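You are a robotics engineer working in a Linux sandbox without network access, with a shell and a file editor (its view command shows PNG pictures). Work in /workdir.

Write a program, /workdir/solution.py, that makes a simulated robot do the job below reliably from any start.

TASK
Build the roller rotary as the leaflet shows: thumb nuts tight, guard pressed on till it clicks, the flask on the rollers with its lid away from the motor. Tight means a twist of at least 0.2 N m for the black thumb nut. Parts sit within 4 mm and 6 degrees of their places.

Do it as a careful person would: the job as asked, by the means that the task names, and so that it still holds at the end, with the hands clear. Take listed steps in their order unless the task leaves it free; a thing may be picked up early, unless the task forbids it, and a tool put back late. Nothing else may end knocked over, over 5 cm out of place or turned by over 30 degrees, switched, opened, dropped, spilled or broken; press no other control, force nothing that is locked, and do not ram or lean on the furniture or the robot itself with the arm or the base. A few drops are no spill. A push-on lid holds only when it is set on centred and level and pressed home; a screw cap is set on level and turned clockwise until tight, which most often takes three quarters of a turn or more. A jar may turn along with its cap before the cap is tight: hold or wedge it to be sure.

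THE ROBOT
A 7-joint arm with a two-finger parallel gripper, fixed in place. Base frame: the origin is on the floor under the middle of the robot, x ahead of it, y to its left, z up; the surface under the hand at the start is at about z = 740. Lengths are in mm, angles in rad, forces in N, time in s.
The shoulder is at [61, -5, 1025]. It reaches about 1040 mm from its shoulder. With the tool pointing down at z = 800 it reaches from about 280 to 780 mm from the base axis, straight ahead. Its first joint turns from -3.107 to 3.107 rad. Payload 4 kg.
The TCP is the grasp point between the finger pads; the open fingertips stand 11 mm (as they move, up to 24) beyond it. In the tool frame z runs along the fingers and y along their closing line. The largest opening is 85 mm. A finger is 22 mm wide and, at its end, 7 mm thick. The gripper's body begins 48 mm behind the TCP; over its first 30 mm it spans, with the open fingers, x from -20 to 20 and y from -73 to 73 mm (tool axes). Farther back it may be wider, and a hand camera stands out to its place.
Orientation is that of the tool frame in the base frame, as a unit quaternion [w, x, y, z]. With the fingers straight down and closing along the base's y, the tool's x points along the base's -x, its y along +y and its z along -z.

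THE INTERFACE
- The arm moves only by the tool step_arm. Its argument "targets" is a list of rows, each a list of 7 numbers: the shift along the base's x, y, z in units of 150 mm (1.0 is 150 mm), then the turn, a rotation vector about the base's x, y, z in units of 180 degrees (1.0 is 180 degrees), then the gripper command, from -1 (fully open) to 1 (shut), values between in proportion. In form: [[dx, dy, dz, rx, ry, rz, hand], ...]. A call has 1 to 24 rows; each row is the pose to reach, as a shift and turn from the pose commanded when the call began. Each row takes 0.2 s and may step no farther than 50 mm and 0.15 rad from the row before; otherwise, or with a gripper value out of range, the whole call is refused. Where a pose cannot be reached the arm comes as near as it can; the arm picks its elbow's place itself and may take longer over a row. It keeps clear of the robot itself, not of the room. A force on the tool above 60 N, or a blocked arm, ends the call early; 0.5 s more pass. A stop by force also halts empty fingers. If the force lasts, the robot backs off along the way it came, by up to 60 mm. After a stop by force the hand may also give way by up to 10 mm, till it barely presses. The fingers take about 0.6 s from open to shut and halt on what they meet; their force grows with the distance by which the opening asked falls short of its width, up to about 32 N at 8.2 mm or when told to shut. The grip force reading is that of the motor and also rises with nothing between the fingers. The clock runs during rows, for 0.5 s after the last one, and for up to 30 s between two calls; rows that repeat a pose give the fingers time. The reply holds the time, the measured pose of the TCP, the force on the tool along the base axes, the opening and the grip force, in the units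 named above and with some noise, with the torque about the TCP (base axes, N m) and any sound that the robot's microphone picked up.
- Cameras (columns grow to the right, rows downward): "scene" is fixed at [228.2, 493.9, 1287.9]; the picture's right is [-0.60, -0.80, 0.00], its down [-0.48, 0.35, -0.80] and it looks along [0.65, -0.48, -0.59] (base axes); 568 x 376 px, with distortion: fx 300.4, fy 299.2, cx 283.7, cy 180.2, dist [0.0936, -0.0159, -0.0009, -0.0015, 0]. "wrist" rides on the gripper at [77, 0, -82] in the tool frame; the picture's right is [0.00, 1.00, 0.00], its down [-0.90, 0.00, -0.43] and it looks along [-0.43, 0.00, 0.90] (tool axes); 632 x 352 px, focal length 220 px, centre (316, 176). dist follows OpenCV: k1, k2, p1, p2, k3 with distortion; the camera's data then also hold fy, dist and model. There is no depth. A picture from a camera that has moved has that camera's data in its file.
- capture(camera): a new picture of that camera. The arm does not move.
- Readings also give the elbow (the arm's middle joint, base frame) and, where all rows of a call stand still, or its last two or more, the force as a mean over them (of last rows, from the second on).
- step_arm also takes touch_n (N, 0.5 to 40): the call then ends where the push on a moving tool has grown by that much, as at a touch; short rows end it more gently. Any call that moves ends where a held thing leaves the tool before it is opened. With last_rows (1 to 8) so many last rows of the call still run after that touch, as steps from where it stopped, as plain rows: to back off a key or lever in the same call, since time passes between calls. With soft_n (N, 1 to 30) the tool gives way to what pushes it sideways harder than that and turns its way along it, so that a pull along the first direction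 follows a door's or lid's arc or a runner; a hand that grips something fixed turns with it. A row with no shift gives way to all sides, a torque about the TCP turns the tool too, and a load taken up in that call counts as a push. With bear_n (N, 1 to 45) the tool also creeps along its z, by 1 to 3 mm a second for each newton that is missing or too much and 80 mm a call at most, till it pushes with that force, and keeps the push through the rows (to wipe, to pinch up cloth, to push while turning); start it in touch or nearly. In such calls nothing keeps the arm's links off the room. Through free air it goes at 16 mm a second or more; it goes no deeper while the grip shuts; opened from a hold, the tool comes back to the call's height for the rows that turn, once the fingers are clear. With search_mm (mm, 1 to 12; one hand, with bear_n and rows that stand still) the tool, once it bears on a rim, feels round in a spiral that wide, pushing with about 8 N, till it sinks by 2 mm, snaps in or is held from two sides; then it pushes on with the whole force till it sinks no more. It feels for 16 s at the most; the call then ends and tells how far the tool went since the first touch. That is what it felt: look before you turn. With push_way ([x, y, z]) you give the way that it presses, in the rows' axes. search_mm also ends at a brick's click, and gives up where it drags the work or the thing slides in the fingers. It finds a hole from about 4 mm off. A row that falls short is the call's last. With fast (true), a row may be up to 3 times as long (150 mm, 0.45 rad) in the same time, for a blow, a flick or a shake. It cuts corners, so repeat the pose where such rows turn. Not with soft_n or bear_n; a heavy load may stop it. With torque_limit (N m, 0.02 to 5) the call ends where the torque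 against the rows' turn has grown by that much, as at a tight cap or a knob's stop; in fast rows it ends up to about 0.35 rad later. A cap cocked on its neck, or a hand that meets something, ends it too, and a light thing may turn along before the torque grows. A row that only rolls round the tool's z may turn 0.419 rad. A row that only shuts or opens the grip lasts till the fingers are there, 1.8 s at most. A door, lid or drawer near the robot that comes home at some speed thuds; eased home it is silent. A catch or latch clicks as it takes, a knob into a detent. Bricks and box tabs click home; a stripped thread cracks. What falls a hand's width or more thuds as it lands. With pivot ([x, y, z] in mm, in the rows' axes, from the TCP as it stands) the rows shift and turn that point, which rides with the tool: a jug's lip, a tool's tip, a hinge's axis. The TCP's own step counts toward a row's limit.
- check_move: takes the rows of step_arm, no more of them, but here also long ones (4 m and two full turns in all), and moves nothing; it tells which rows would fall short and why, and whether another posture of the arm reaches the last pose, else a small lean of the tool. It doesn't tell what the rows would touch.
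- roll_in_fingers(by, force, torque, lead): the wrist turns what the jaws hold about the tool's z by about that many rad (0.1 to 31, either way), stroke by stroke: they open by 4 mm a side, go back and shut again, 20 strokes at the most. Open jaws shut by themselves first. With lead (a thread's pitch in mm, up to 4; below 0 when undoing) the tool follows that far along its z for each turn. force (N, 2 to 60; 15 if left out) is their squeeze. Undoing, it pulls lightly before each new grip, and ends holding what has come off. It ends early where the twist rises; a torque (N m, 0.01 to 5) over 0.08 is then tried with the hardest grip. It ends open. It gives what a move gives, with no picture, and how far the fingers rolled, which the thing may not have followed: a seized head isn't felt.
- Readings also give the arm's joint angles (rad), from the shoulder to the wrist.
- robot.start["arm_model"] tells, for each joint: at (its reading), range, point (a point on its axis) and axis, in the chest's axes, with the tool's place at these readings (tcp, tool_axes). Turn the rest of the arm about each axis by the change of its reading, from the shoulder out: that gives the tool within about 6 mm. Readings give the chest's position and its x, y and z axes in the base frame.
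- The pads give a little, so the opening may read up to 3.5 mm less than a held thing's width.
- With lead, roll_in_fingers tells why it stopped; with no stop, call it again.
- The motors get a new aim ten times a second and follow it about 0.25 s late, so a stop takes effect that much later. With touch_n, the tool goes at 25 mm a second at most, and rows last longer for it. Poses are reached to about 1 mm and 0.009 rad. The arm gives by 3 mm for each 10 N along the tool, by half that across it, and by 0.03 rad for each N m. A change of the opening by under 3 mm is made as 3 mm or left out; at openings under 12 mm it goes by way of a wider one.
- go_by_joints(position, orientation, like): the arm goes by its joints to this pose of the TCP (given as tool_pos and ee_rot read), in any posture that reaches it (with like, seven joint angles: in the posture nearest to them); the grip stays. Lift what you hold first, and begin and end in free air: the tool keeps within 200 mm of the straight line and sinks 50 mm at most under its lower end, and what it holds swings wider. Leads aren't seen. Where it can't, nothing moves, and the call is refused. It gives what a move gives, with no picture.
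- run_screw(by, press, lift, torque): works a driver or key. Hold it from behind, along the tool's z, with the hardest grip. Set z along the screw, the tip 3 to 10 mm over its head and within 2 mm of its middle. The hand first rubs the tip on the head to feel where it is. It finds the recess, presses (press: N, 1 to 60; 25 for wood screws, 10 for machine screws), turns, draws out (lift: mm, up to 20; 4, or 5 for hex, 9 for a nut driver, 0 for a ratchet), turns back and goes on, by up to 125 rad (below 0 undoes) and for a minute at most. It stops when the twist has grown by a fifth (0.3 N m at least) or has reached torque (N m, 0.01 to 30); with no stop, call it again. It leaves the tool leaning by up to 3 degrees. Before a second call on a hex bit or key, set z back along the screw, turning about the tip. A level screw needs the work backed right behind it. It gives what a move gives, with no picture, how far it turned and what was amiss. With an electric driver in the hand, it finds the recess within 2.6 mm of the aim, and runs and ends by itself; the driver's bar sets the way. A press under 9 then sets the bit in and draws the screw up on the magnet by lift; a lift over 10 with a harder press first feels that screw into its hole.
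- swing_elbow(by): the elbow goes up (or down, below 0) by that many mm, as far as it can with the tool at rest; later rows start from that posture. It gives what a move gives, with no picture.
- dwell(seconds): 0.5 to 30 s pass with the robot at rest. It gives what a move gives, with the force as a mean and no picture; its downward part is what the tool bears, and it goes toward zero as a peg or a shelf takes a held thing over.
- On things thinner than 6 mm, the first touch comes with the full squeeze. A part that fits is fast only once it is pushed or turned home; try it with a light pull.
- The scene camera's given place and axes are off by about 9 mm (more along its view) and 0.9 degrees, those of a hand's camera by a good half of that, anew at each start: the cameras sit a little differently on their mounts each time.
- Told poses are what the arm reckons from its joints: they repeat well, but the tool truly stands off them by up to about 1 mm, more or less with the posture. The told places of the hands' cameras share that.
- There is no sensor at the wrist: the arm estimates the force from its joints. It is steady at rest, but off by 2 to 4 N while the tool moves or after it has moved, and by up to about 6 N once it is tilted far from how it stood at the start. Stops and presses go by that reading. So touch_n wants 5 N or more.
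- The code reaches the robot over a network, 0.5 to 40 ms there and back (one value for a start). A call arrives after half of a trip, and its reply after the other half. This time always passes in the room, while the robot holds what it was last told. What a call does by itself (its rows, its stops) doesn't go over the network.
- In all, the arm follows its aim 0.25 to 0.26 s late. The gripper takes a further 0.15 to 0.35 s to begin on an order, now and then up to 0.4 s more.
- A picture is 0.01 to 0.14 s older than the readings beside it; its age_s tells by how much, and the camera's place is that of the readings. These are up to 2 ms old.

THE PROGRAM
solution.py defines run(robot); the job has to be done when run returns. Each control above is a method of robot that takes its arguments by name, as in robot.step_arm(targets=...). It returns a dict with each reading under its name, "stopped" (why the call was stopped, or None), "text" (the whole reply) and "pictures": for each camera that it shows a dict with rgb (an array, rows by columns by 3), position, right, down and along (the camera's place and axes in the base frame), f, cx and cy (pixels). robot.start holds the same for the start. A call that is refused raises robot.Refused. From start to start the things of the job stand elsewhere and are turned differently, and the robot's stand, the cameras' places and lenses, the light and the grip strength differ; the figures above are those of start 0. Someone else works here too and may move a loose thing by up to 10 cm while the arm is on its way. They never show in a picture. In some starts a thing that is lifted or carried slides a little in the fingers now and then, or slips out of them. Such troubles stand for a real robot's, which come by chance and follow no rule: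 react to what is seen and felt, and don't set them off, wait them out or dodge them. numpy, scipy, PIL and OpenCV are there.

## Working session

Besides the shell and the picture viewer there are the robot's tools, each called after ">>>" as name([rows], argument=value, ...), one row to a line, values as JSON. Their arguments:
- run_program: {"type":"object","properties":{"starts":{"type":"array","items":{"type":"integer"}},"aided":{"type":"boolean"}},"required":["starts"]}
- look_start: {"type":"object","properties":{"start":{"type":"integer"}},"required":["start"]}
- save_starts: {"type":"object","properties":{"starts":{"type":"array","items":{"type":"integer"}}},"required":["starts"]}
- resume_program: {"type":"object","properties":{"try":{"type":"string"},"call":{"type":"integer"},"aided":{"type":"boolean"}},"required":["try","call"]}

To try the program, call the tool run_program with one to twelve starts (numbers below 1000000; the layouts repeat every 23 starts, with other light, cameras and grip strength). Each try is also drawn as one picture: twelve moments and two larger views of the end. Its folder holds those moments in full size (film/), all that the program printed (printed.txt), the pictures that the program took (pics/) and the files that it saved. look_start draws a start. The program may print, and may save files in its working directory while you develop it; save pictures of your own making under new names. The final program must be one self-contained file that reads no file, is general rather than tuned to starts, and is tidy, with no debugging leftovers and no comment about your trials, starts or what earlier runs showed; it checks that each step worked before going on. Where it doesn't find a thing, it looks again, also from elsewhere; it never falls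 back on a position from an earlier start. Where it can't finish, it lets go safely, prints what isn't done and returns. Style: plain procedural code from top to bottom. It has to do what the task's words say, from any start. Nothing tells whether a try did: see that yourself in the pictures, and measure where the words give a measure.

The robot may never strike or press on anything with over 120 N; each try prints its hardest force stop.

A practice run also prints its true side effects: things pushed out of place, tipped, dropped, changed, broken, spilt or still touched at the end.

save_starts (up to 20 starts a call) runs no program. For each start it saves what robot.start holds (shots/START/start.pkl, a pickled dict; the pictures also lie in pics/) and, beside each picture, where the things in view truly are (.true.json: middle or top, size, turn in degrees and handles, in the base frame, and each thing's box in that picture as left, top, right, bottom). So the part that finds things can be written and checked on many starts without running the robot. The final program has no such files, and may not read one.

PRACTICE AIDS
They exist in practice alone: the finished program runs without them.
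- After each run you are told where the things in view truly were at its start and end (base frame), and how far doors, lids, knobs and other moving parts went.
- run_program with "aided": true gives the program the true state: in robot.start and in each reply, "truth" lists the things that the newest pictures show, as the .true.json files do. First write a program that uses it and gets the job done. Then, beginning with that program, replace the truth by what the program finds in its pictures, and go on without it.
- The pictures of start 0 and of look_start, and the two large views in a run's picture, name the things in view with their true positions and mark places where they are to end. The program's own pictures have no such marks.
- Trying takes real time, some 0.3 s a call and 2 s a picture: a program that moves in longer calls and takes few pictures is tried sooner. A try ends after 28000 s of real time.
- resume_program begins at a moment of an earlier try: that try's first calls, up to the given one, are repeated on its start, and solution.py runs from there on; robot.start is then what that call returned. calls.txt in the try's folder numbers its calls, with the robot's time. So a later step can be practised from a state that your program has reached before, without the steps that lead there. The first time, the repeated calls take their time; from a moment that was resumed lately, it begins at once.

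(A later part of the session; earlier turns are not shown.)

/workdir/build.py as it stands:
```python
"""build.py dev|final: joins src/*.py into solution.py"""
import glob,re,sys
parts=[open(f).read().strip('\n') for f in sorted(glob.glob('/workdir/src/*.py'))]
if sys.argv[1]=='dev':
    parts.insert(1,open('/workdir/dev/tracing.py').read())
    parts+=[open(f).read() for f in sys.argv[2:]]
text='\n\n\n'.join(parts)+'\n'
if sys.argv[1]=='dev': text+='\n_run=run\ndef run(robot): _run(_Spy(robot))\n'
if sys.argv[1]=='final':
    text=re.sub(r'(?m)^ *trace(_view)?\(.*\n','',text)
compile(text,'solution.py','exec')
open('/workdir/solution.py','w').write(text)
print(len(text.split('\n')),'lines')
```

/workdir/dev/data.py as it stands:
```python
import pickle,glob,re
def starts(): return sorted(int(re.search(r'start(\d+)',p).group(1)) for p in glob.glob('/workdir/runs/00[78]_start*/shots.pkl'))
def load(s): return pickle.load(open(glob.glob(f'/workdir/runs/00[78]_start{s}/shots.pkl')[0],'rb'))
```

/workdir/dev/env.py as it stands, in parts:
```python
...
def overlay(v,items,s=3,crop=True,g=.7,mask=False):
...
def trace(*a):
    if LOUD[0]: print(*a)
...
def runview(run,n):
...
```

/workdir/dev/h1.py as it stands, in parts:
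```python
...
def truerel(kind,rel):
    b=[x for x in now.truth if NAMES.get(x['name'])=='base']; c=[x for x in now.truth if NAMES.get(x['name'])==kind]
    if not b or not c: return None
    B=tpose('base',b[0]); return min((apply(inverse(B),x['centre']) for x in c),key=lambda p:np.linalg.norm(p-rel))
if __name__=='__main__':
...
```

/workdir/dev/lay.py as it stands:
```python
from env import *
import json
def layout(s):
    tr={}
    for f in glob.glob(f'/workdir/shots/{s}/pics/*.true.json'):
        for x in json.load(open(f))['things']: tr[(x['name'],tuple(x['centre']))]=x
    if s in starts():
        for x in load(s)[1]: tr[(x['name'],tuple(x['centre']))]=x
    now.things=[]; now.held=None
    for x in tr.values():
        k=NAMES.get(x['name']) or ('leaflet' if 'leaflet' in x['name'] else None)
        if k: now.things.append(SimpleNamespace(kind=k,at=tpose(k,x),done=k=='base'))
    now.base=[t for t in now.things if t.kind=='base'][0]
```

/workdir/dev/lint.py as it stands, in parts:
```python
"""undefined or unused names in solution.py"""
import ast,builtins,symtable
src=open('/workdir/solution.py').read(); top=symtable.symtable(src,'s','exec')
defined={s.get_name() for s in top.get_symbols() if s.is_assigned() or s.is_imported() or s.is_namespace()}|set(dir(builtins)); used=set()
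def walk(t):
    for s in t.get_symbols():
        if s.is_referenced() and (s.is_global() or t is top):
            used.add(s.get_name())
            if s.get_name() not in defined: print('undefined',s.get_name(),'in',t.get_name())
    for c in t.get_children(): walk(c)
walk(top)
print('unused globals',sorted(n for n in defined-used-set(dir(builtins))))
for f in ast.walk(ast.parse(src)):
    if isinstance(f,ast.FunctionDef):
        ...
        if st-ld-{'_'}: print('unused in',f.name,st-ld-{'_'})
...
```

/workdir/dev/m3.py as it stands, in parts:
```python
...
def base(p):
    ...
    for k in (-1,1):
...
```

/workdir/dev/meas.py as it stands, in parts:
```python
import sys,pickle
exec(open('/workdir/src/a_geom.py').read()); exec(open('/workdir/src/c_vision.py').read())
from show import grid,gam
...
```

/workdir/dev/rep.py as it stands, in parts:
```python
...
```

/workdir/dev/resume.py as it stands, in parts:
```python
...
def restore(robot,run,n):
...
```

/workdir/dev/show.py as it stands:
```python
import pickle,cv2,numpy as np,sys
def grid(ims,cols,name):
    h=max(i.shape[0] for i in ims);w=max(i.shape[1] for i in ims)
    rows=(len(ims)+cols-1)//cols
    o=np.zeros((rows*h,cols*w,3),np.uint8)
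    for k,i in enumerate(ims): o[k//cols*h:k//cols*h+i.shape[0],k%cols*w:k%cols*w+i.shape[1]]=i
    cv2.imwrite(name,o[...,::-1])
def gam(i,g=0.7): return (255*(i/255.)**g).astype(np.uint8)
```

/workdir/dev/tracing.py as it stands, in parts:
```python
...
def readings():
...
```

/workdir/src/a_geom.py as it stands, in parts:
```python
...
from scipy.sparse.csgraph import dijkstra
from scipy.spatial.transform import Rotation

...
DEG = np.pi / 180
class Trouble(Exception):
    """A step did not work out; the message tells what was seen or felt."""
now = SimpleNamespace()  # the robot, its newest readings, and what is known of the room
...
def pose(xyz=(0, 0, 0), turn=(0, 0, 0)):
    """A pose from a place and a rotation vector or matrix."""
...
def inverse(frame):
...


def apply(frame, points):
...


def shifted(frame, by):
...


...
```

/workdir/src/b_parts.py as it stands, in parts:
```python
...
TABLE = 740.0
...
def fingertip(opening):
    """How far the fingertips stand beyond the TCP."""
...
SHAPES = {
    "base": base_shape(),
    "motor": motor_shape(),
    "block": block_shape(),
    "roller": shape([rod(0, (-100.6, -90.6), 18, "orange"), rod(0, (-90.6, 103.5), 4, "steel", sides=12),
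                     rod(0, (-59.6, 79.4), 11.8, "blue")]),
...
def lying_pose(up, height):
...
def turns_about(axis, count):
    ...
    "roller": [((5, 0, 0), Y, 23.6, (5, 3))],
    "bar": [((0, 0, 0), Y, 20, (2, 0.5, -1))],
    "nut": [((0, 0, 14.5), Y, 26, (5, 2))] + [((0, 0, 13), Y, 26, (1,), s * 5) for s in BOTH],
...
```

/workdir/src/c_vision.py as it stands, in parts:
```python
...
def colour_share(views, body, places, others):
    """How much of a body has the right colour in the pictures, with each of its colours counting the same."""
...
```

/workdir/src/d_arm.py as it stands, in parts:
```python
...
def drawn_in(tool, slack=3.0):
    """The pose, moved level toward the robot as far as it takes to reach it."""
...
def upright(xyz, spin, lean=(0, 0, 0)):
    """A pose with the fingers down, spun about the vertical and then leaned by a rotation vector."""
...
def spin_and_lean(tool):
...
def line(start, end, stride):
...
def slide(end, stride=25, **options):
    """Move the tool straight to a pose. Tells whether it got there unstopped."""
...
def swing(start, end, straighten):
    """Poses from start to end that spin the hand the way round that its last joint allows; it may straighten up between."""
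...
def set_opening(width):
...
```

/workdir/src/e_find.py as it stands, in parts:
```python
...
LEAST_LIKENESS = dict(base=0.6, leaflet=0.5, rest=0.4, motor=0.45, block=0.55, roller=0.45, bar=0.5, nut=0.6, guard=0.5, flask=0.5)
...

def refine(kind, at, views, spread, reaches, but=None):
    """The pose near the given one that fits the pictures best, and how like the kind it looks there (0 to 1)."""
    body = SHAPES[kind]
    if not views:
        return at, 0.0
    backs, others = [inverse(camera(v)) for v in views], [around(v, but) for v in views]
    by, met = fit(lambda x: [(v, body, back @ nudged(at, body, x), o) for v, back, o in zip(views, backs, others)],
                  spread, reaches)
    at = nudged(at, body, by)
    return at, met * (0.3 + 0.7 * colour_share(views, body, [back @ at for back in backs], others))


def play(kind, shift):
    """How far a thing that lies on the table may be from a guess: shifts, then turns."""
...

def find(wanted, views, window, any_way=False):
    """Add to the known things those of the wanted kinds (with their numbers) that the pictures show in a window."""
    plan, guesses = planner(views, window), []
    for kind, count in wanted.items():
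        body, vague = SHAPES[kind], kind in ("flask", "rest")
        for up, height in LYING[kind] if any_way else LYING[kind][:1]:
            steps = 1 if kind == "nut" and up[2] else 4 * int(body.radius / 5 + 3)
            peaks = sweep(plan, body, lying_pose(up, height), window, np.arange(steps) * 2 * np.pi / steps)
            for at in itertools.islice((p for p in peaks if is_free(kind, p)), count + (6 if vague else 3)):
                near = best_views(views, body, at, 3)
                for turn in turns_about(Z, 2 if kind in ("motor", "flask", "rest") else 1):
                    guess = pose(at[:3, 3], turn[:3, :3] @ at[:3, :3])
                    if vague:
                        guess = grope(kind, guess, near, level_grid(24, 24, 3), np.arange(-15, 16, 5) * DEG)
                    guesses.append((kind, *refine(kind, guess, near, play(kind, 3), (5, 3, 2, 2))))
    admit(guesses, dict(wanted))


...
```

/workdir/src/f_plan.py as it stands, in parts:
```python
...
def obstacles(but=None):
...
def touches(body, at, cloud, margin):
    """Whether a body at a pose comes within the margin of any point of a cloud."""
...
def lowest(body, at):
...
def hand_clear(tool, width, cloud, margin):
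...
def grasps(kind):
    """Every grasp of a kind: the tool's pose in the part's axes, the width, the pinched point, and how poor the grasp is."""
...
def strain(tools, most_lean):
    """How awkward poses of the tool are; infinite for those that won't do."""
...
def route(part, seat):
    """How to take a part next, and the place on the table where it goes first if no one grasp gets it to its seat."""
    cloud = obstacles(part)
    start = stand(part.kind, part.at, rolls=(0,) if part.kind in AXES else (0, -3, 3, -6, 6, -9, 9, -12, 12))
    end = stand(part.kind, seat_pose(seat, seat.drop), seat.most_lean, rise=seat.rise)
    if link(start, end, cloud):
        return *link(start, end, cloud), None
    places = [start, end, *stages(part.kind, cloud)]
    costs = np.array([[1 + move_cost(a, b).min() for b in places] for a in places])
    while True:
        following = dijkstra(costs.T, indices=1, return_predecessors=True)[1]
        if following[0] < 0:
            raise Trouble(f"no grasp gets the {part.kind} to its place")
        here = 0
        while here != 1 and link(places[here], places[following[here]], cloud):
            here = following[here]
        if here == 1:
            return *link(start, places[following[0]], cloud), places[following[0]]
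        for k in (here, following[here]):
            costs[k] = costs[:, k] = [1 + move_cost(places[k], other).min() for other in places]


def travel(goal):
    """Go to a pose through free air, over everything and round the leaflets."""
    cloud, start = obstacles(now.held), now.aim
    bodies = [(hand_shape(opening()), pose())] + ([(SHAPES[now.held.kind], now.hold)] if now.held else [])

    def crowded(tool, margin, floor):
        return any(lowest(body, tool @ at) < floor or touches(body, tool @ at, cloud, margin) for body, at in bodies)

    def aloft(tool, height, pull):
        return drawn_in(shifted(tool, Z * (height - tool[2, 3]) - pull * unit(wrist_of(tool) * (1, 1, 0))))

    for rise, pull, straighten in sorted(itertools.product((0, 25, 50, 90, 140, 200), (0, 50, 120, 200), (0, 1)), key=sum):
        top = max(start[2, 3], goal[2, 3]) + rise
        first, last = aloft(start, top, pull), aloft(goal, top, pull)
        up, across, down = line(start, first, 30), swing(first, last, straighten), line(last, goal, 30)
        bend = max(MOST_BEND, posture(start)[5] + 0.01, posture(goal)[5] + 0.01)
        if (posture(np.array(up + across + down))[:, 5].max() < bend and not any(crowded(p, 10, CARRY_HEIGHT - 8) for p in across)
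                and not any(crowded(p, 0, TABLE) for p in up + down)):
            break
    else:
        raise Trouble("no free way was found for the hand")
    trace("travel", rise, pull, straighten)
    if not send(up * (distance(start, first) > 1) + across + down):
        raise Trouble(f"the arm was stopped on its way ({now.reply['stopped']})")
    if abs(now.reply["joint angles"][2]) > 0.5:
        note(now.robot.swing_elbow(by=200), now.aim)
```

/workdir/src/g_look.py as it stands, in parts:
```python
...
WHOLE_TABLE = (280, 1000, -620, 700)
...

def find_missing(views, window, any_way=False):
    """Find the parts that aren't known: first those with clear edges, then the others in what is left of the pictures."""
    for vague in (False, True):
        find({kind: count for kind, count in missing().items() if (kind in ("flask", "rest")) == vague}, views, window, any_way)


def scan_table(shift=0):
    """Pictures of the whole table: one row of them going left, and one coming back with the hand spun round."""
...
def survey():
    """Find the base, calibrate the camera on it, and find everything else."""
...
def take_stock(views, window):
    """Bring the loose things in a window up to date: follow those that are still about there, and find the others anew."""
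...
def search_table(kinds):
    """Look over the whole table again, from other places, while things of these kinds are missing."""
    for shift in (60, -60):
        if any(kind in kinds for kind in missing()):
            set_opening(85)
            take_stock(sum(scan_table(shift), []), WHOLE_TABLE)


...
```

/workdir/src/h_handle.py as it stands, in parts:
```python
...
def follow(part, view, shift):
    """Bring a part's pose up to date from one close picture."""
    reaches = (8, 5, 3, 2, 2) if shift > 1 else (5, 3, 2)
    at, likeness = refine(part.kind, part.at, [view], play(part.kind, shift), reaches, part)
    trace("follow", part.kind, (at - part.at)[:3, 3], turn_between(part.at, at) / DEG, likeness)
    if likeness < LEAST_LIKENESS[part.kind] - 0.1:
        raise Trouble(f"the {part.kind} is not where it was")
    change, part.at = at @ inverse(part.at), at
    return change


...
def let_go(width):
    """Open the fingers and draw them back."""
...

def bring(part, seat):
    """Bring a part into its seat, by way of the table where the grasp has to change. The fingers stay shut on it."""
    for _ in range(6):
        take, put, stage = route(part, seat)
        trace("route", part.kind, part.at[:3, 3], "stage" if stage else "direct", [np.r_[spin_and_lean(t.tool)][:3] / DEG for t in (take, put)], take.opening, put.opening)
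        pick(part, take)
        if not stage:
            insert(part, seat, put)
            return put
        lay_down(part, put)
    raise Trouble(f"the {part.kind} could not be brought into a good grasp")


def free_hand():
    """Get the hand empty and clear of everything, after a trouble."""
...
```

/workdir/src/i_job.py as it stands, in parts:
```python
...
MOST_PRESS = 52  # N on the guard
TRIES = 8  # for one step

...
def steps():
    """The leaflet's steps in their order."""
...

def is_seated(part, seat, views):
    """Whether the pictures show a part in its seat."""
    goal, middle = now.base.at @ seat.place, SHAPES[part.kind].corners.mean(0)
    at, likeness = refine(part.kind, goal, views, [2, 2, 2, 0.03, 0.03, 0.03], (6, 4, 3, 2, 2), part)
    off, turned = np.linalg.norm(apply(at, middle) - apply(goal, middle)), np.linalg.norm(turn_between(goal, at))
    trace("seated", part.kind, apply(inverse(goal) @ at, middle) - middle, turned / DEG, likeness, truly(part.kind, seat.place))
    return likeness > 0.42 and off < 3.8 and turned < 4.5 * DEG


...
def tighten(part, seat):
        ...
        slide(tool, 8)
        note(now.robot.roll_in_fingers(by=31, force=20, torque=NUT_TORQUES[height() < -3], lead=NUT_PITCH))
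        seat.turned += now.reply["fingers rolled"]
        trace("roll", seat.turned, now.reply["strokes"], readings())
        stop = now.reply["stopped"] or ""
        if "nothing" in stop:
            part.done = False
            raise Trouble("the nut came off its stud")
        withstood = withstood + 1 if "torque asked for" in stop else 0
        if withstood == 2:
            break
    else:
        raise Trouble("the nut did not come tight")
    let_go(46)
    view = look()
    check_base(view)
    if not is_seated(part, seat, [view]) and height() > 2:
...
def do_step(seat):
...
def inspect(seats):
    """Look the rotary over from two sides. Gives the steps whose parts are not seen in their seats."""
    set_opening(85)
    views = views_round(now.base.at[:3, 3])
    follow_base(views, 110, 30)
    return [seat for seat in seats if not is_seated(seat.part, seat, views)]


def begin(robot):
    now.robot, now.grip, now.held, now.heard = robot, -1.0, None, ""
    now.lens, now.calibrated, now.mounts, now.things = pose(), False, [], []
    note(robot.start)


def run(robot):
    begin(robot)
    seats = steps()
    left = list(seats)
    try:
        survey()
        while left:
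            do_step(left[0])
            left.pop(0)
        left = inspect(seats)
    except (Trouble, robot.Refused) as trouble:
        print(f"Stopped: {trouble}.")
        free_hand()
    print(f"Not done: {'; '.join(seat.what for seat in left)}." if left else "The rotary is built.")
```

```bash
cd /workdir && python dev/rep.py 020 | head -90; cat dev/env.py | head -80; cat dev/p2.py
```

```text
== 138 (layout 0) [1281|1946] se Not done: a roller in its notches.
    [84|164] TROUBLE the motor is not where it was
    [108|179] TROUBLE the arm was stopped on its way (row 7: the held thing left the tool
    [217|269] TROUBLE the roller did not come up (row 6: the held thing left the tool
    tight at 37.15 37.17 37.87 37.88 37.34 37.36 37.87 37.99
== 143 (layout 5) [1287|1839] se Not done: a thumb nut tight; the guard clicked on; the flask on the rollers.
    [109|185] TROUBLE the block did not come up (row 6: the held thing left the tool
    [163|228] base [-0.84  2.24 -0.95] -0.10 0.75
    [171|239] base [-0.07 -2.22  0.17] 0.05 0.77
    [1087|1720] TROUBLE the arm was stopped on its way (row 8: the held thing left the tool
    [1111|1736] TROUBLE the nut is not where it was
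    [1140|1754] TROUBLE the nut is not where it was
    [1168|1771] TROUBLE the nut is not where it was
    [1198|1790] TROUBLE the nut is not where it was
    [1228|1807] TROUBLE the nut is not where it was
    [1256|1822] TROUBLE the nut is not where it was
    [1284|1838] TROUBLE the nut is not where it was
    tight at 38.01 50.61 53.57 37.87 37.88 39.21 41.18
== 146 (layout 8) [1257|2050] se The rotary is built.
    [226|289] TROUBLE the nut is not where it was
    tight at 41.18 41.20 37.60 39.14 37.83 37.85 37.88 40.34
== 147 (layout 9) [350|357] send Not done: a keeper bar on its studs; a keeper bar on its studs; a thumb nut tight; a thumb nut tight
    [82|161] TROUBLE the motor did not come up (row 5: the held thing left the tool
    [104|173] TROUBLE the motor is not where it was
    [183|229] TROUBLE the block slipped out of the fingers
    [252|289] TROUBLE the arm was stopped on its way (row 7: the held thing left the tool
    [267|301] TROUBLE no grasp gets the bar to its place
    [281|310] TROUBLE no grasp gets the bar to its place
    [294|319] TROUBLE no grasp gets the bar to its place
    [307|327] TROUBLE no grasp gets the bar to its place
    [319|336] TROUBLE no grasp gets the bar to its place
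    [332|346] TROUBLE no grasp gets the bar to its place
    [345|354] TROUBLE no grasp gets the bar to its place
    tight at
== 149 (layout 11) [1302|2172] se The rotary is built.
    [918|1498] TROUBLE the nut is not where it was
    tight at 37.52 38.53 40.97 44.11 38.04 38.56 38.06 44.86
== 150 (layout 12) [1238|1927] se The rotary is built.
    [224|301] TROUBLE the nut is not where it was
    tight at 37.33 38.41 37.88 37.90 38.22 41.39 37.87 37.88
== 151 (layout 13) [1314|2147] se Not done: a bearing block on its studs.
    tight at 37.95 41.13 37.88 41.06 38.18 38.20 37.85 37.86
== 152 (layout 14) [1238|2004] se The rotary is built.
    tight at 37.88 37.90 37.97 37.99 37.88 37.90 37.71 38.07
== 154 (layout 16) [1216|2121] se The rotary is built.
    [132|206] base [-0.78  2.1  -0.81] -0.21 0.72
    tight at 37.34 37.36 37.88 37.90 37.50 37.52 38.04 43.80
== 156 (layout 18) [1359|2266] se The rotary is built.
    tight at 37.34 38.34 38.04 46.94 37.52 42.72 41.20 42.79
== 157 (layout 19) [1261|2284] se The rotary is built.
    [132|200] TROUBLE the arm was stopped on its way (row 9: the held thing left the tool
    [171|238] insert block (0.8, 0) short 0.04 [-0.34 -1.32] ('TRUE', [-2.4, -2.0, 83.0])
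    tight at 37.67 37.69 37.69 38.91 37.50 37.52 38.06 40.68
== 160 (layout 22) [1425|2213] se The rotary is built.
    [177|252] TROUBLE the arm was stopped on its way (row 9: the held thing left the tool
    [1238|2007] TROUBLE the arm was stopped on its way (row 14: the held thing left the tool
    [1273|2036] TROUBLE the arm was stopped on its way (row 1: the held thing left the tool
    [1372|2133] insert guard (0.8, 0) short -1.39 [-0.69  0.29] ('TRUE', [0.4, 1.6, 86.8])
    tight at 37.71 37.71 38.23 38.27 37.71 43.48 37.34 44.67
import sys,pickle,time,glob
for f in sorted(glob.glob('/workdir/src/*.py')): exec(compile(open(f).read(),f,'exec'))
from show import grid,gam
from data import starts,load
np.set_printoptions(suppress=True,precision=2,linewidth=170)
def rectv(v,frame,w,h,s,g=.7):
    cam=v.told@now.lens
    a,b=np.meshgrid((np.arange(int(w*s))+.5)/s-w/2,(np.arange(int(h*s))+.5)/s-h/2)
    q=project(v,apply(inverse(cam)@frame,np.stack([a,-b,0*a],-1))).astype(np.float32)
    im=gam(cv2.remap(v.rgb,q,None,cv2.INTER_CUBIC),g); st=10 if s>2.5 else 50
    for k in range(-int(w/2/st)*st,int(w/2)+1,st):
        x=int((k+w/2)*s); cv2.line(im,(x,0),(x,10),(255,255,0)); cv2.putText(im,str(k),(x-8,22),0,.35,(255,255,0))
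    for k in range(-int(h/2/st)*st,int(h/2)+1,st):
        y=int((h/2-k)*s); cv2.line(im,(0,y),(10,y),(255,255,0)); cv2.putText(im,str(k),(12,y+4),0,.35,(255,255,0))
    return im
def overlay(v,items,s=3,crop=True,g=.7,mask=False):
    im=gam(v.rgb,g)
    if mask: im[...,0][~v.clear]=np.minimum(im[...,0][~v.clear].astype(int)+60,255)
    im=cv2.resize(im,None,fx=s,fy=s,interpolation=cv2.INTER_CUBIC); allp=[np.zeros((0,2))]
    for body,where in items:
        _,px,_=outline(v,body,inverse(v.told@now.lens)@where,()); allp.append(px)
        for p in px: cv2.circle(im,tuple(np.rint(((p+.5)*s-.5)*16).astype(int)),12,(0,255,0),-1,cv2.LINE_AA,4)
    allp=np.vstack(allp)
    if crop and len(allp):
        lo=np.maximum(allp.min(0)-12,0)*s; hi=(allp.max(0)+12)*s
        im=im[int(lo[1]):int(hi[1]),int(lo[0]):int(hi[0])]
    return im
NAMES={'rotary base':'base','drive motor':'motor','bearing block':'block','keeper bar':'bar','blue roller':'roller','steel flask':'flask','black thumb nut':'nut','wheel guard':'guard','roller rest':'rest','rotary leaflet':'leaflet'}
def setup(s):
    cal=pickle.load(open('/workdir/dev/cal.pkl','rb')); now.lens,B=cal[s]; now.calibrated=True
    sh,tr=load(s); now.mounts=[]; V=[(note(r),make_view(p,85))[1] for p,r in sh]; T={}
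    for x in tr:
        k=NAMES.get(x['name']) or ('leaflet' if 'leaflet' in x['name'] else None)
        if k: T.setdefault(k,[]).append(x)
    return V,T,B
def tpose(k,x):
    P=pose(x['centre'],Z*x['yaw']*DEG)
    if k=='guard': return pose(x['centre'],Z*(x['yaw']+180)*DEG)@pose(turn=-Y*90*DEG)@pose((0,0,-33))
    if k=='motor': P=P@pose((-12,0,0))
    if k in('base','block','nut','rest','leaflet'): P[2,3]=740
    return P
def nud(P,x): return pose(P[:3,3]+x[:3],x[3:6])@pose(turn=P[:3,:3])
def near(V,P,n=3):
    def q(v):
        c=inverse(camera(v))@P; px=project(v,c[:3,3]); 
        ok=c[2,3]>30 and (px>10).all() and (px<v.size-10).all() and v.clear[int(px[1]),int(px[0])]
        return np.linalg.norm(c[:3,3]) if ok else 1e9
    return [v for v in sorted(V,key=q)[:n] if q(v)<1e9]
LOUD=[0]
def trace(*a):
    if LOUD[0]: print(*a)
def truly(*a): return ""
def runview(run,n):
    d=pickle.load(open(glob.glob(f'/workdir/runs/{run}*/v{n:03d}.pkl')[0],'rb')); now.lens=d['lens']; now.calibrated=d['calibrated']
    rgb=cv2.imdecode(d['jpg'],1); R=d['told']; now.tool=d["tool"]; now.heard=""
    if getattr(now,'run',None)!=run: now.mounts=[]; now.run=run
    v=make_view(dict(right=R[:3,0],down=R[:3,1],along=R[:3,2],position=R[:3,3],rgb=rgb,f=d['f'],cx=d['centre'][0]+.5,cy=d['centre'][1]+.5),d['opening'])
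    now.things=[SimpleNamespace(kind=k,at=at,done=dn) for k,at,dn,h in d['things']]; now.held=None; now.tool=d['tool']; now.hold=d['hold']
    for t,x in zip(now.things,d['things']):
        if x[3]: now.held=t; t.at=v.told@inverse(now.mount)@d['hold']
        if t.kind=='base': now.base=t
    now.truth=d.get('truth')
    return v
now.heard=''
from lay import *
def trace(*a): pass
layout(0); B=now.base.at; S=list(steps())
rng=np.random.default_rng(int(sys.argv[2])); kind=sys.argv[1]
keep=[t for t in now.things if t.kind in('base','leaflet','rest')]
for seat in S:
    if seat.kind==kind: break
    keep.append(SimpleNamespace(kind=seat.kind,at=B@seat.place,done=True))
for up,h in LYING[kind]:
  res=[]
  for n in range(int(sys.argv[3])):
    while 1:
        at=pose((rng.uniform(350,780),rng.uniform(-350,350),TABLE),Z*rng.uniform(0,7))@lying_pose(up,h); now.things=list(keep)
        if not touches(SHAPES[kind],at,obstacles(),25): break
    p=SimpleNamespace(kind=kind,at=at,done=False); now.things=keep+[p]; t0=time.time()
    try:
        for n in range(7):
            take,put,st=route(p,seat)
            if not st: break
            p.at=st.at
        res.append(f'{n}/{time.time()-t0:.0f}s')
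    except Trouble: res.append(f'FAIL{n}{at[:2,3].round()}{time.time()-t0:.0f}s')
  print(kind,up,*res)
```

```bash
cd /workdir && grep -v ' send ' runs/020_start147/log.txt | tail -40 | cut -c1-330; ls runs/020_start147 | head -20
```

```text
[267|298] view 46 call 154
[267|298] admit bar [ 617. -109.  745.] 0.82
[267|298] stock [('nut', [689.0, 149.0, 740.0]), ('nut', [737.0, 71.0, 740.0]), ('nut', [403.0, -75.0, 739.0]), ('nut', [430.0, 110.0, 740.0]), ('guard', [501.0, -342.0, 751.0]), ('bar', [673.0, -318.0, 745.0]), ('flask', [689.0, 273.0, 767.0]), ('rest', [612.0, 375.0, 739.0]), ('bar', [617.0, -109.0, 745.0])] {}
[267|301] TROUBLE no grasp gets the bar to its place
[272|303] travel 0 0 0
[275|304] view 47 call 159
[275|304] travel 0 0 0
[281|307] view 48 call 162
[281|307] stock [('nut', [689.0, 149.0, 740.0]), ('nut', [737.0, 71.0, 740.0]), ('nut', [403.0, -75.0, 739.0]), ('nut', [430.0, 110.0, 740.0]), ('guard', [501.0, -342.0, 751.0]), ('bar', [673.0, -318.0, 745.0]), ('flask', [689.0, 273.0, 767.0]), ('rest', [612.0, 375.0, 739.0]), ('bar', [617.0, -109.0, 745.0])] {}
[281|310] TROUBLE no grasp gets the bar to its place
[286|312] travel 0 0 0
[288|313] view 49 call 166
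[288|313] travel 0 0 0
[294|316] view 50 call 169
[294|316] stock [('nut', [689.0, 149.0, 740.0]), ('nut', [737.0, 71.0, 740.0]), ('nut', [403.0, -75.0, 739.0]), ('nut', [430.0, 110.0, 740.0]), ('guard', [501.0, -342.0, 751.0]), ('bar', [672.0, -318.0, 745.0]), ('flask', [689.0, 273.0, 767.0]), ('rest', [612.0, 375.0, 739.0]), ('bar', [617.0, -109.0, 745.0])] {}
[294|319] TROUBLE no grasp gets the bar to its place
[299|321] travel 0 0 0
[301|322] view 51 call 173
[301|322] travel 0 0 0
[307|325] view 52 call 176
[307|325] stock [('nut', [689.0, 149.0, 740.0]), ('nut', [737.0, 71.0, 740.0]), ('nut', [403.0, -75.0, 739.0]), ('nut', [430.0, 110.0, 740.0]), ('guard', [501.0, -342.0, 751.0]), ('bar', [673.0, -318.0, 745.0]), ('flask', [689.0, 273.0, 767.0]), ('rest', [612.0, 375.0, 739.0]), ('bar', [617.0, -109.0, 745.0])] {}
[307|327] TROUBLE no grasp gets the bar to its place
[312|329] travel 0 0 0
[313|330] view 53 call 180
[313|330] travel 0 0 0
[319|333] view 54 call 183
[319|333] stock [('nut', [689.0, 149.0, 740.0]), ('nut', [737.0, 71.0, 740.0]), ('nut', [403.0, -75.0, 739.0]), ('nut', [430.0, 110.0, 740.0]), ('guard', [501.0, -342.0, 751.0]), ('bar', [673.0, -318.0, 746.0]), ('flask', [689.0, 273.0, 767.0]), ('rest', [612.0, 375.0, 739.0]), ('bar', [617.0, -109.0, 746.0])] {}
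[319|336] TROUBLE no grasp gets the bar to its place
[324|338] travel 0 0 0
[326|339] view 55 call 187
[326|339] travel 0 0 0
[332|343] view 56 call 190
[332|343] stock [('nut', [689.0, 149.0, 740.0]), ('nut', [737.0, 72.0, 740.0]), ('nut', [403.0, -75.0, 739.0]), ('nut', [430.0, 110.0, 740.0]), ('guard', [501.0, -342.0, 751.0]), ('bar', [672.0, -318.0, 746.0]), ('flask', [689.0, 273.0, 767.0]), ('rest', [612.0, 375.0, 739.0]), ('bar', [617.0, -109.0, 746.0])] {}
[332|346] TROUBLE no grasp gets the bar to its place
[338|348] travel 0 0 0
[339|349] view 57 call 194
[339|349] travel 0 0 0
[345|352] view 58 call 197
[345|352] stock [('nut', [689.0, 149.0, 740.0]), ('nut', [737.0, 71.0, 740.0]), ('nut', [403.0, -75.0, 739.0]), ('nut', [430.0, 110.0, 740.0]), ('guard', [501.0, -342.0, 751.0]), ('bar', [672.0, -318.0, 746.0]), ('flask', [689.0, 273.0, 767.0]), ('rest', [612.0, 375.0, 739.0]), ('bar', [617.0, -109.0, 746.0])] {}
[345|354] TROUBLE no grasp gets the bar to its place
calls.txt
film
film.png
log.txt
pics
printed.txt
solution.py
v001.pkl
v002.pkl
v003.pkl
v004.pkl
v005.pkl
v006.pkl
v007.pkl
v008.pkl
v009.pkl
v010.pkl
v011.pkl
v012.pkl
v013.pkl
```

```bash
cd /workdir && cat > dev/q.py <<'E'
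from env import *
a=runview('020_start147',45); b=runview('020_start147',46)
items=[(SHAPES[t.kind],t.at) for t in now.things if t.kind in('bar','base')]
im=np.vstack([overlay(v,items,2,False) for v in (a,b)])
cv2.imwrite('/workdir/dev/a.png',im[...,::-1])
E
cd dev && python q.py
```

```text
(no output)
```

View /workdir/dev/a.png

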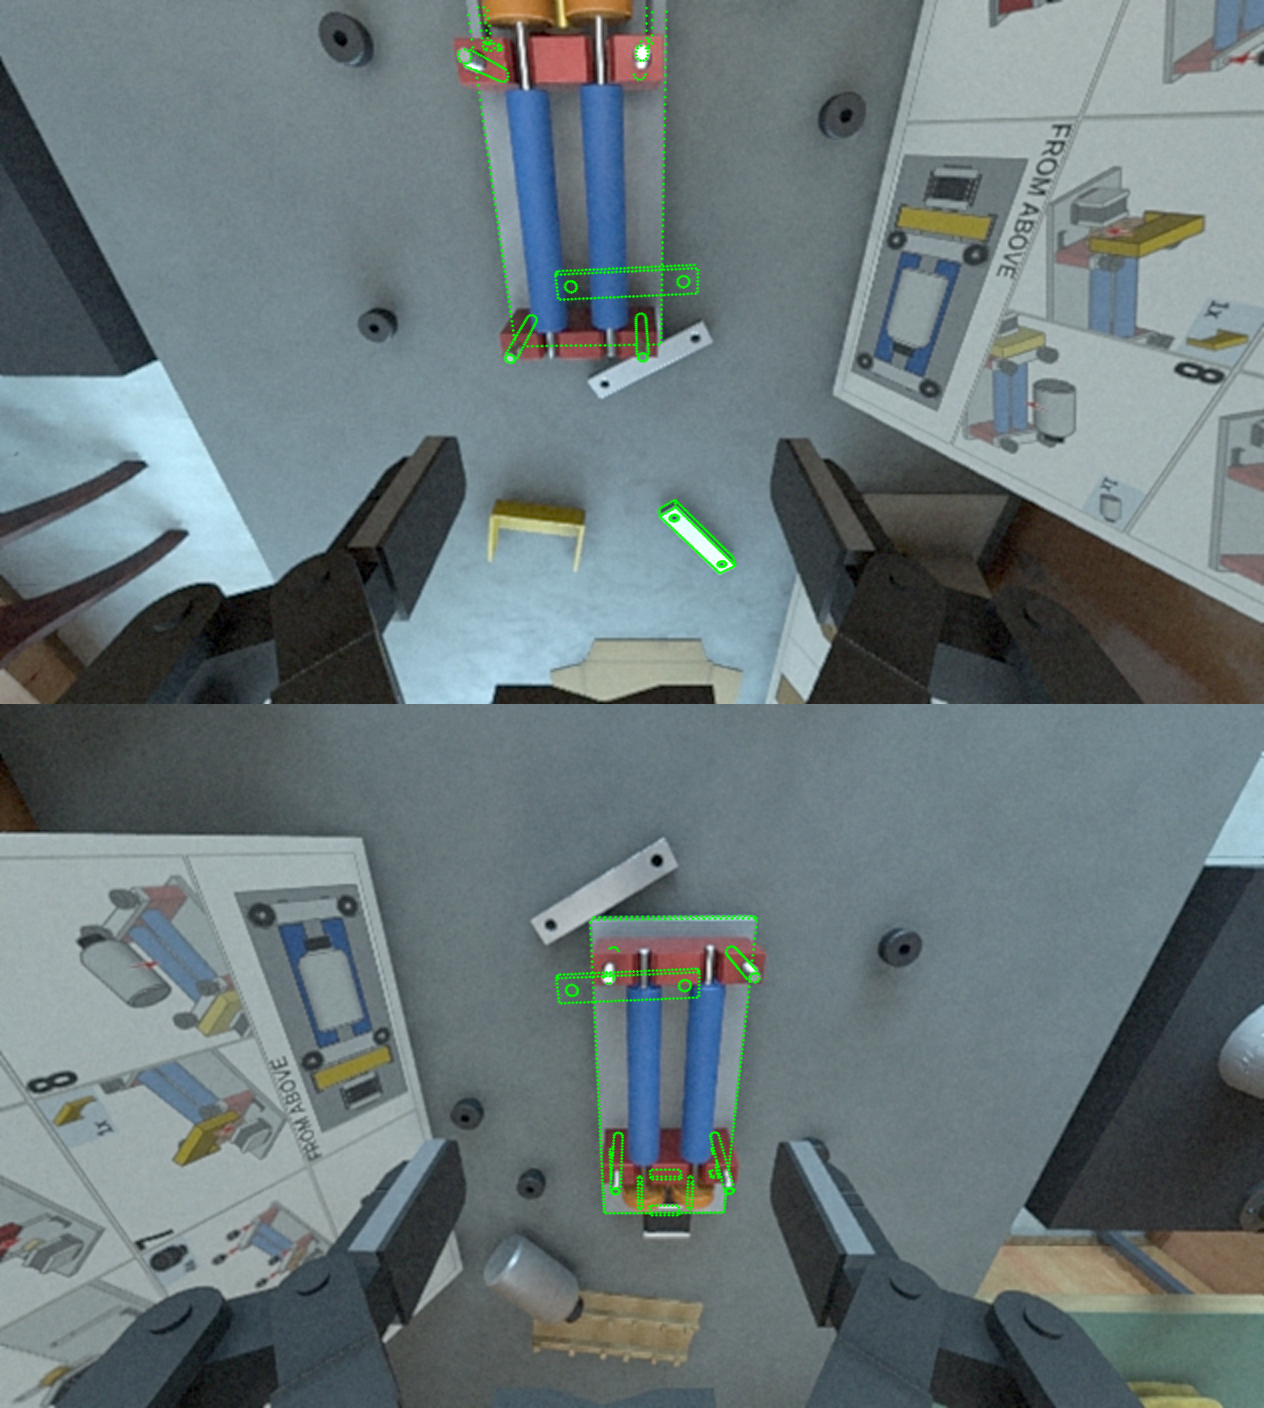

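```bash
cd /workdir && python - <<'E'
import re
def sub(f,a,b):
    s=open(f).read(); assert s.count(a)==1,(f,a,s.count(a)); open(f,'w').write(s.replace(a,b))
sub('src/e_find.py','''def refine(kind, at, views, spread, reaches, but=None):''','''def refine(kind, at, views, spread, reaches, but=None, by_colour=True):''')
sub('src/e_find.py','''    return at, met * (0.3 + 0.7 * colour_share(views, body, [back @ at for back in backs], others))''',
'''    return at, met * (0.3 + 0.7 * colour_share(views, body, [back @ at for back in backs], others) if by_colour else 1)''')
sub('src/h_handle.py','''play(part.kind, shift), reaches, part)''','''play(part.kind, shift), reaches, part, by_colour=False)''')
sub('src/h_handle.py','''    if likeness < LEAST_LIKENESS[part.kind] - 0.1:''','''    if likeness < 0.42:''')
sub('src/b_parts.py','''    "bar": [((0, 0, 0), Y, 20, (2, 0.5, -1))],''','''    "bar": [((0, 0, 0), Y, 20, (2, 0.5, -1)), ((20, 0, 0), Y, 20, (0.5,)), ((36, 0, 0), Y, 20, (0.5,))],''')
sub('src/f_plan.py','''    """How to take a part next, and the place on the table where it goes first if no one grasp gets it to its seat."""''',
'''    """How to take a part next, how to put it, and where on the table it goes first if no one grasp gets it to its seat.

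    None where no chain of grasps gets it there.
    """''')
sub('src/f_plan.py','''            raise Trouble(f"no grasp gets the {part.kind} to its place")
''','''            return None
''')
sub('src/f_plan.py','''def travel(goal):''','''def drag_way(part):
    """The pose for the shut fingers on top of a part, and the shift that drags it toward free room within reach."""
    body, cloud = SHAPES[part.kind], obstacles(part)
    own, middle, near = apply(part.at, body.cloud), apply(part.at, body.corners.mean(0)), cKDTree(cloud)
    ways = [50 * turn[:3, 0] for turn in turns_about(Z, 16)]
    ways = [way for way in ways if not any(touches(body, shifted(part.at, way * k), cloud, 0) for k in (0.2, 0.5, 1))]
    ways.sort(key=lambda way: 0.15 * abs(np.hypot(*(middle + way)[:2]) - 550) - min(near.query(own + way)[0].min(), 45))
    tops = apply(part.at, body.skin[body.skin_normals @ part.at[2, :3] > 0.9])
    tops = sorted(tops, key=lambda top: np.hypot(*(top - middle)[:2]) - 3 * top[2])[:40:5]
    leans = [0 * X] + [turn[:3, 0] * angle * DEG for turn in turns_about(Z, 8) for angle in (15, 35)]
    for top, way in itertools.product(tops, ways[:4]):
        tools = np.array([upright(top, spin, lean) @ pose(-Z * fingertip(0)) for spin in np.arange(8) * np.pi / 4 for lean in leans])
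        costs = np.maximum(strain(tools, 40), strain(pose(way) @ tools, 40))
        for tool in tools[np.argsort(costs)[:np.isfinite(costs).sum()]]:
            if all(hand_clear(shifted(tool, by), 0, cloud, 2) for by in (30 * Z, 0 * Z, way / 2, way)):
                return tool, way
    raise Trouble(f"the fingers can't get at the {part.kind}")


def travel(goal):''')
sub('src/a_geom.py','''from scipy.spatial.transform''','''from scipy.spatial import cKDTree
from scipy.spatial.transform''')
sub('src/h_handle.py','''        take, put, stage = route(part, seat)
''','''        plan = route(part, seat)
        if plan is None:
            drag(part)
            raise Trouble(f"the {part.kind} lay where it could not be grasped")
        take, put, stage = plan
''')
sub('src/h_handle.py','''def bring(part, seat):''','''def drag(part):
    """Press the shut fingers lightly on a part and drag it toward free room."""
    tool, way = drag_way(part)
    set_opening(0)
    travel(shifted(tool, 25 * Z))
    if not slide(shifted(tool, -6 * Z), 4, touch_n=6):
        slide(shifted(now.aim, -2 * Z))
        trace("drag", (now.tool - tool)[:3, 3], way, readings())
        slide(shifted(now.aim, way), 5)
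        part.at = shifted(part.at, way)


def bring(part, seat):''')
sub('src/i_job.py','''def is_seated(part, seat, views):
    """Whether the pictures show a part in its seat."""''','''def is_seated(part, seat, views, leeway=1.0):
    """Whether the pictures show a part in its seat; those from afar need more leeway."""''')
sub('src/i_job.py','''    return likeness > 0.42 and off < 3.8 and turned < 4.5 * DEG''','''    return likeness > 0.42 / leeway ** 2 and off < 3.8 * leeway and turned < 4.5 * DEG * leeway''')
sub('src/i_job.py','''if not is_seated(seat.part, seat, views)]''','''if not is_seated(seat.part, seat, views, 1.35)]''')
sub('src/i_job.py','''        withstood = withstood + 1 if "torque asked for" in stop else 0''','''        withstood += "torque asked for" in stop''')
sub('src/i_job.py','TRIES = 8 ','TRIES = 10 ')
sub('src/i_job.py','''def begin(robot):''','''def give_up():
    """Let go safely: on a free patch of the table or, where the arm can't get there, on what lies below."""
    try:
        free_hand()
    except (Trouble, now.robot.Refused):
        slide(shifted(now.aim, Z * (TABLE - now.aim[2, 3])), 10, touch_n=6)
        let_go(85)


def begin(robot):''')
sub('src/i_job.py','''        print(f"Stopped: {trouble}.")
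        free_hand()''','''        print(f"Stopped: {trouble}.")
        give_up()''')
E
grep -h ' follow ' runs/020_*/log.txt | awk '{print $3,$NF}' | sort | awk '{a[$1]=a[$1]" "$2} END{for(k in a) print k, substr(a[k],1,120)}'
cat > dev/q.py <<'E'
from env import *
b=runview('020_start147',48)
p=[t for t in now.things if t.kind=='bar'][-1]; seat=steps()[5]
t0=time.time(); r=route(p,seat); print(time.time()-t0, r and (grasps('bar').points[r[0].grasp], spin_and_lean(r[0].tool), r[2]))
t0=time.time(); tool,way=drag_way(p); print(time.time()-t0, tool[:3,3], spin_and_lean(tool), way)
E
cd dev && python q.py
```

```text
guard  0.70 0.70 0.74 0.74 0.76 0.78 0.79 0.79 0.80 0.83 0.84 0.85 0.85 0.86 0.86 0.86 0.88 0.90 0.92 0.92 0.93 0.93 0.93 0.94
nut  0.00 0.01 0.02 0.22 0.29 0.30 0.30 0.31 0.33 0.34 0.63 0.67 0.69 0.69 0.70 0.71 0.71 0.75 0.75 0.75 0.75 0.77 0.77 0.78
flask  0.55 0.58 0.61 0.62 0.68 0.69 0.71 0.75 0.76 0.78 0.81 0.84 0.85 0.85 0.85 0.87 0.87 0.88 0.89 0.92
block  0.78 0.80 0.82 0.83 0.83 0.84 0.85 0.86 0.86 0.86 0.87 0.87 0.88 0.88 0.88 0.89 0.89 0.89 0.89 0.89 0.89 0.89 0.89 0.91
motor  0.03 0.05 0.47 0.52 0.55 0.63 0.71 0.72 0.73 0.73 0.74 0.74 0.76 0.76 0.77 0.78 0.83 0.83 0.84 0.84 0.85 0.85 0.85 0.86
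roller  0.69 0.69 0.69 0.70 0.70 0.70 0.70 0.71 0.71 0.71 0.71 0.72 0.72 0.74 0.74 0.75 0.75 0.75 0.75 0.76 0.76 0.76 0.76 0.76
bar  0.86 0.87 0.88 0.88 0.90 0.91 0.91 0.91 0.92 0.92 0.93 0.93 0.93 0.94 0.94 0.94 0.94 0.94 0.94 0.94 0.94 0.94 0.94 0.94
4.373689413070679 None
0.042357683181762695 [ 616.49 -112.57  774.3 ] (1.5707963267948966, array([ 0., -0.,  0.])) [ -0. -50.   0.]
```

```bash
cd /workdir && python - <<'E'
def sub(f,a,b):
    s=open(f).read(); assert s.count(a)==1,(f,a,s.count(a)); open(f,'w').write(s.replace(a,b))
sub('src/b_parts.py',''', ((20, 0, 0), Y, 20, (0.5,)), ((36, 0, 0), Y, 20, (0.5,))],''',''', ((28, 0, 0), Y, 20, (0.5,))],''')
sub('src/h_handle.py','''likeness < 0.42''','''likeness < 0.38''')
E
cat > dev/x.py <<'E'
def run(robot):
    restore(robot,'020_start147',48)
    do_step(steps()[5])
E
python build.py dev dev/resume.py dev/x.py && python dev/lint.py | grep -v long | head; ls runs | tail -3
```

```text
1632 lines
unused globals []
unused in restore {'h'}
020_start156
020_start157
020_start160
```

>>> resume_program(try="020_start147", call=161, aided=true)

```text
start 147: the program ran to its end; ended at 332 s after 28 calls; force stops 0; side effects: none; picture: runs/021_start147/film.png
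truly, at the start (base frame, mm): rotary base middle [564.0, 47.0, 780.0], turned -89.0 degrees; drive motor middle [543.0, -161.0, 761.0], turned -1.0 degrees; bearing block middle [685.0, -137.0, 765.0], turned -127.0 degrees; keeper bar middle [646.0, -233.0, 745.0], turned 6.0 degrees; bearing block middle [381.0, -172.0, 765.0], turned -96.0 degrees; keeper bar middle [673.0, -318.0, 745.0], turned -51.0 degrees; blue roller middle [354.0, 334.0, 755.0], turned -57.0 degrees; blue roller middle [607.0, 378.0, 765.0], turned -99.0 degrees; steel flask middle [688.0, 273.0, 767.0], turned 131.0 degrees; black thumb nut middle [688.0, 149.0, 750.0], turned -68.0 degrees; black thumb nut middle [403.0, -75.0, 750.0], turned -127.0 degrees; black thumb nut middle [736.0, 71.0, 750.0], turned 82.0 degrees; black thumb nut middle [430.0, 110.0, 750.0], turned -85.0 degrees; wheel guard middle [506.0, -308.0, 751.0], turned 81.0 degrees; roller rest middle [612.0, 376.0, 749.0], turned -99.0 degrees
truly, at the end (base frame, mm): rotary base middle [564.0, 47.0, 780.0], turned -89.0 degrees; drive motor middle [563.0, 144.0, 773.0], turned -89.0 degrees; bearing block middle [564.0, 94.0, 777.0], turned -179.0 degrees; keeper bar middle [563.0, 94.0, 807.0], turned 1.0 degrees; bearing block middle [567.0, -70.0, 777.0], turned 1.0 degrees; keeper bar middle [673.0, -318.0, 745.0], turned -51.0 degrees; blue roller middle [586.0, 23.0, 793.0], turned -89.0 degrees; blue roller middle [545.0, 21.0, 793.0], turned -89.0 degrees; steel flask middle [688.0, 273.0, 767.0], turned 131.0 degrees; black thumb nut middle [688.0, 149.0, 750.0], turned -68.0 degrees; black thumb nut middle [403.0, -75.0, 750.0], turned -127.0 degrees; black thumb nut middle [736.0, 71.0, 750.0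], turned 82.0 degrees; black thumb nut middle [430.0, 110.0, 750.0], turned -85.0 degrees; wheel guard middle [506.0, -308.0, 751.0], turned 81.0 degrees; rotary leaflet middle [873.0, 68.0, 873.0], turned -90.0 degrees; roller rest middle [612.0, 376.0, 749.0], turned -99.0 degrees
truly, parts that move: brown gift box lid flap turns from 90 (shut) to 0 (open) degrees: 0 at the start, 0 to 0 on the way, 0 at the end; brown gift box lid turns from 90 (shut) to 0 (open) degrees: 0 at the start, 0 to 0 on the way, 0 at the end
Trouble with a keeper bar on its studs: the bar lay where it could not be grasped.
```

```bash
cd /workdir && grep -v ' send ' runs/021_start147/log.txt | cut -c1-220; python dev/lint.py
```

```text
[287|148] travel 0 0 0
[297|156] drag [ 0.81 -0.13 -0.1 ] [ -0. -50.   0.] F[-1, -1, 4] w0.0 j[-0.0, 0.9, 0.3, 1.4, -0.3, 0.9, -1.2]  
[300|160] TROUBLE the bar lay where it could not be grasped
[303|162] travel 0 0 0
[305|163] view 1 call 10
[305|163] travel 0 0 0
[312|167] view 2 call 13
[312|167] admit bar [ 624. -137.  745.] 0.87
[312|167] stock [('nut', [689.0, 149.0, 740.0]), ('nut', [737.0, 71.0, 740.0]), ('nut', [403.0, -75.0, 739.0]), ('nut', [430.0, 110.0, 740.0]), ('guard', [501.0, -342.0, 750.0]), ('bar', [673.0, -319.0, 745.0]), ('flask'
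[312|168] route bar [ 623.6  -137.26  745.3 ] direct [array([-170.26,    2.95,    0.5 ]), array([-179.04,    0.  ,   -0.  ])] 32 27
[314|169] travel 0 0 0
[318|171] view 3 call 16
[318|171] follow bar [0.09 0.01 0.16] [-0.05 -0.02  0.02] 0.95
[321|173] view 4 call 19
[321|173] follow bar [ 0.14 -0.45  0.12] [ 0.03 -0.07 -0.09] 0.95
[325|176] travel 0 0 0
[327|179] view 5 call 23
[327|179] held 0.94 [ 0.54  0.43 -0.43] [-0.02  0.58  0.09]
[327|179] base [-0.95 -0.34 -0.07] -0.12 0.57
[329|182] insert bar (0, 0) short 0.31 [ 0.78 -0.05] ('TRUE', [0.4, -0.2, 31.0])
[332|185] view 6 call 28
[332|185] base [ 0.47 -0.13 -0.43] 0.05 0.62
[332|185] seated bar [0.42 0.15 1.14] 0.69 0.90 ('TRUE', [0.4, -0.2, -0.0])
unused globals []
unused in restore {'h'}
longest line 182 over 130: [189, 193, 196, 202, 283, 539, 639, 787, 903, 975, 1000, 1041, 1390, 1621]
```

```bash
cd /workdir && python - <<'E'
def sub(f,a,b):
    s=open(f).read(); assert s.count(a)==1,(f,a,s.count(a)); open(f,'w').write(s.replace(a,b))
sub('src/h_handle.py','''        slide(shifted(now.aim, -2 * Z))
        trace("drag"''','''        slide(shifted(now.aim, -3.5 * Z))
        trace("drag"''')
sub('src/e_find.py','''def find(wanted, views, window, any_way=False):
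    """Add to the known things those of the wanted kinds (with their numbers) that the pictures show in a window."""
''','''def find(wanted, views, window, any_way=False, askew=False):
    """Add to the known things those of the wanted kinds (with their numbers) that the pictures show in a window.

    With any_way they may have tipped over; with askew they may also lie partly on something.
    """
''')
sub('src/e_find.py','''lying_pose(up, height), window,''','''lying_pose(up, height + 9 * askew), window,''')
sub('src/e_find.py','''                    guesses.append((kind, *refine(kind, guess, near, play(kind, 3), (5, 3, 2, 2))))''',
'''                    spread, reaches = ([4, 4, 6, 0.15, 0.15, 0.1], (7, 5, 4, 3, 2, 2)) if askew else (play(kind, 3), (5, 3, 2, 2))
                    guesses.append((kind, *refine(kind, guess, near, spread, reaches)))''')
sub('src/g_look.py','''def find_missing(views, window, any_way=False):''','''def find_missing(views, window, **ways):''')
sub('src/g_look.py','''== vague}, views, window, any_way)''','''== vague}, views, window, **ways)''')
sub('src/g_look.py','''            take_stock(sum(scan_table(shift), []), WHOLE_TABLE)
''','''            views = sum(scan_table(shift), [])
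            take_stock(views, WHOLE_TABLE)
            find_missing(views, WHOLE_TABLE, any_way=True, askew=True)
''')
E
cat > dev/drops.py <<'E'
_insert=insert; _dropped=set(); _rng=[None]
def insert(part,seat,put):
    if id(seat) in _dropped: return _insert(part,seat,put)
    _dropped.add(id(seat)); rng=_rng[0]
    goal=drawn_in(shifted(put.tool,Z*(seat.rise+8))); d=rng.uniform(-2,25)
    way=swing(shifted(now.aim,Z*max(0,goal[2,3]-now.aim[2,3])),shifted(goal,Z*max(0,now.aim[2,3]-goal[2,3])),0)
    way=[p for a,b in zip(way,way[1:]) for p in line(a,b,2)]
    def out(p):
        q=np.abs(apply(inverse(now.base.at)@p@now.hold,SHAPES[part.kind].corners.mean(0))[:2])-(140,59)
        return q.max()
    p=next((p for p in way if out(p)<d),None)
    if p is None: return _insert(part,seat,put)
    travel(p); w=now.width
    at=now.tool@now.hold; set_opening(min(85,w+30)); now.held=None
    part.at=shifted(at,Z*(TABLE-lowest(SHAPES[part.kind],at)))
    trace('STAGED',part.kind,d,part.at[:3,3])
    raise Trouble('staged drop')
def tighten(part,seat):
    let_go(46); part.at=shifted(part.at,8*Z)
def run(robot):
    begin(robot); _rng[0]=np.random.default_rng(int(abs(robot.start['tool_pos'][0]*1000+robot.start['tool_pos'][1]*77)))
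    S=steps(); survey()
    for seat in S[:9]+S[11:]:
        try: do_step(seat)
        except Trouble as t:
            print('FAILED',t); trace('TROUBLE FAILED',t); give_up()
            if seat.kind in('block','roller','bar'): break
E
python build.py dev dev/drops.py && python dev/lint.py
```

```text
1649 lines
unused globals []
unused in tighten {'seat'}
longest line 182 over 130: [189, 193, 196, 202, 283, 539, 639, 787, 907, 979, 1004, 1045, 1396]
```

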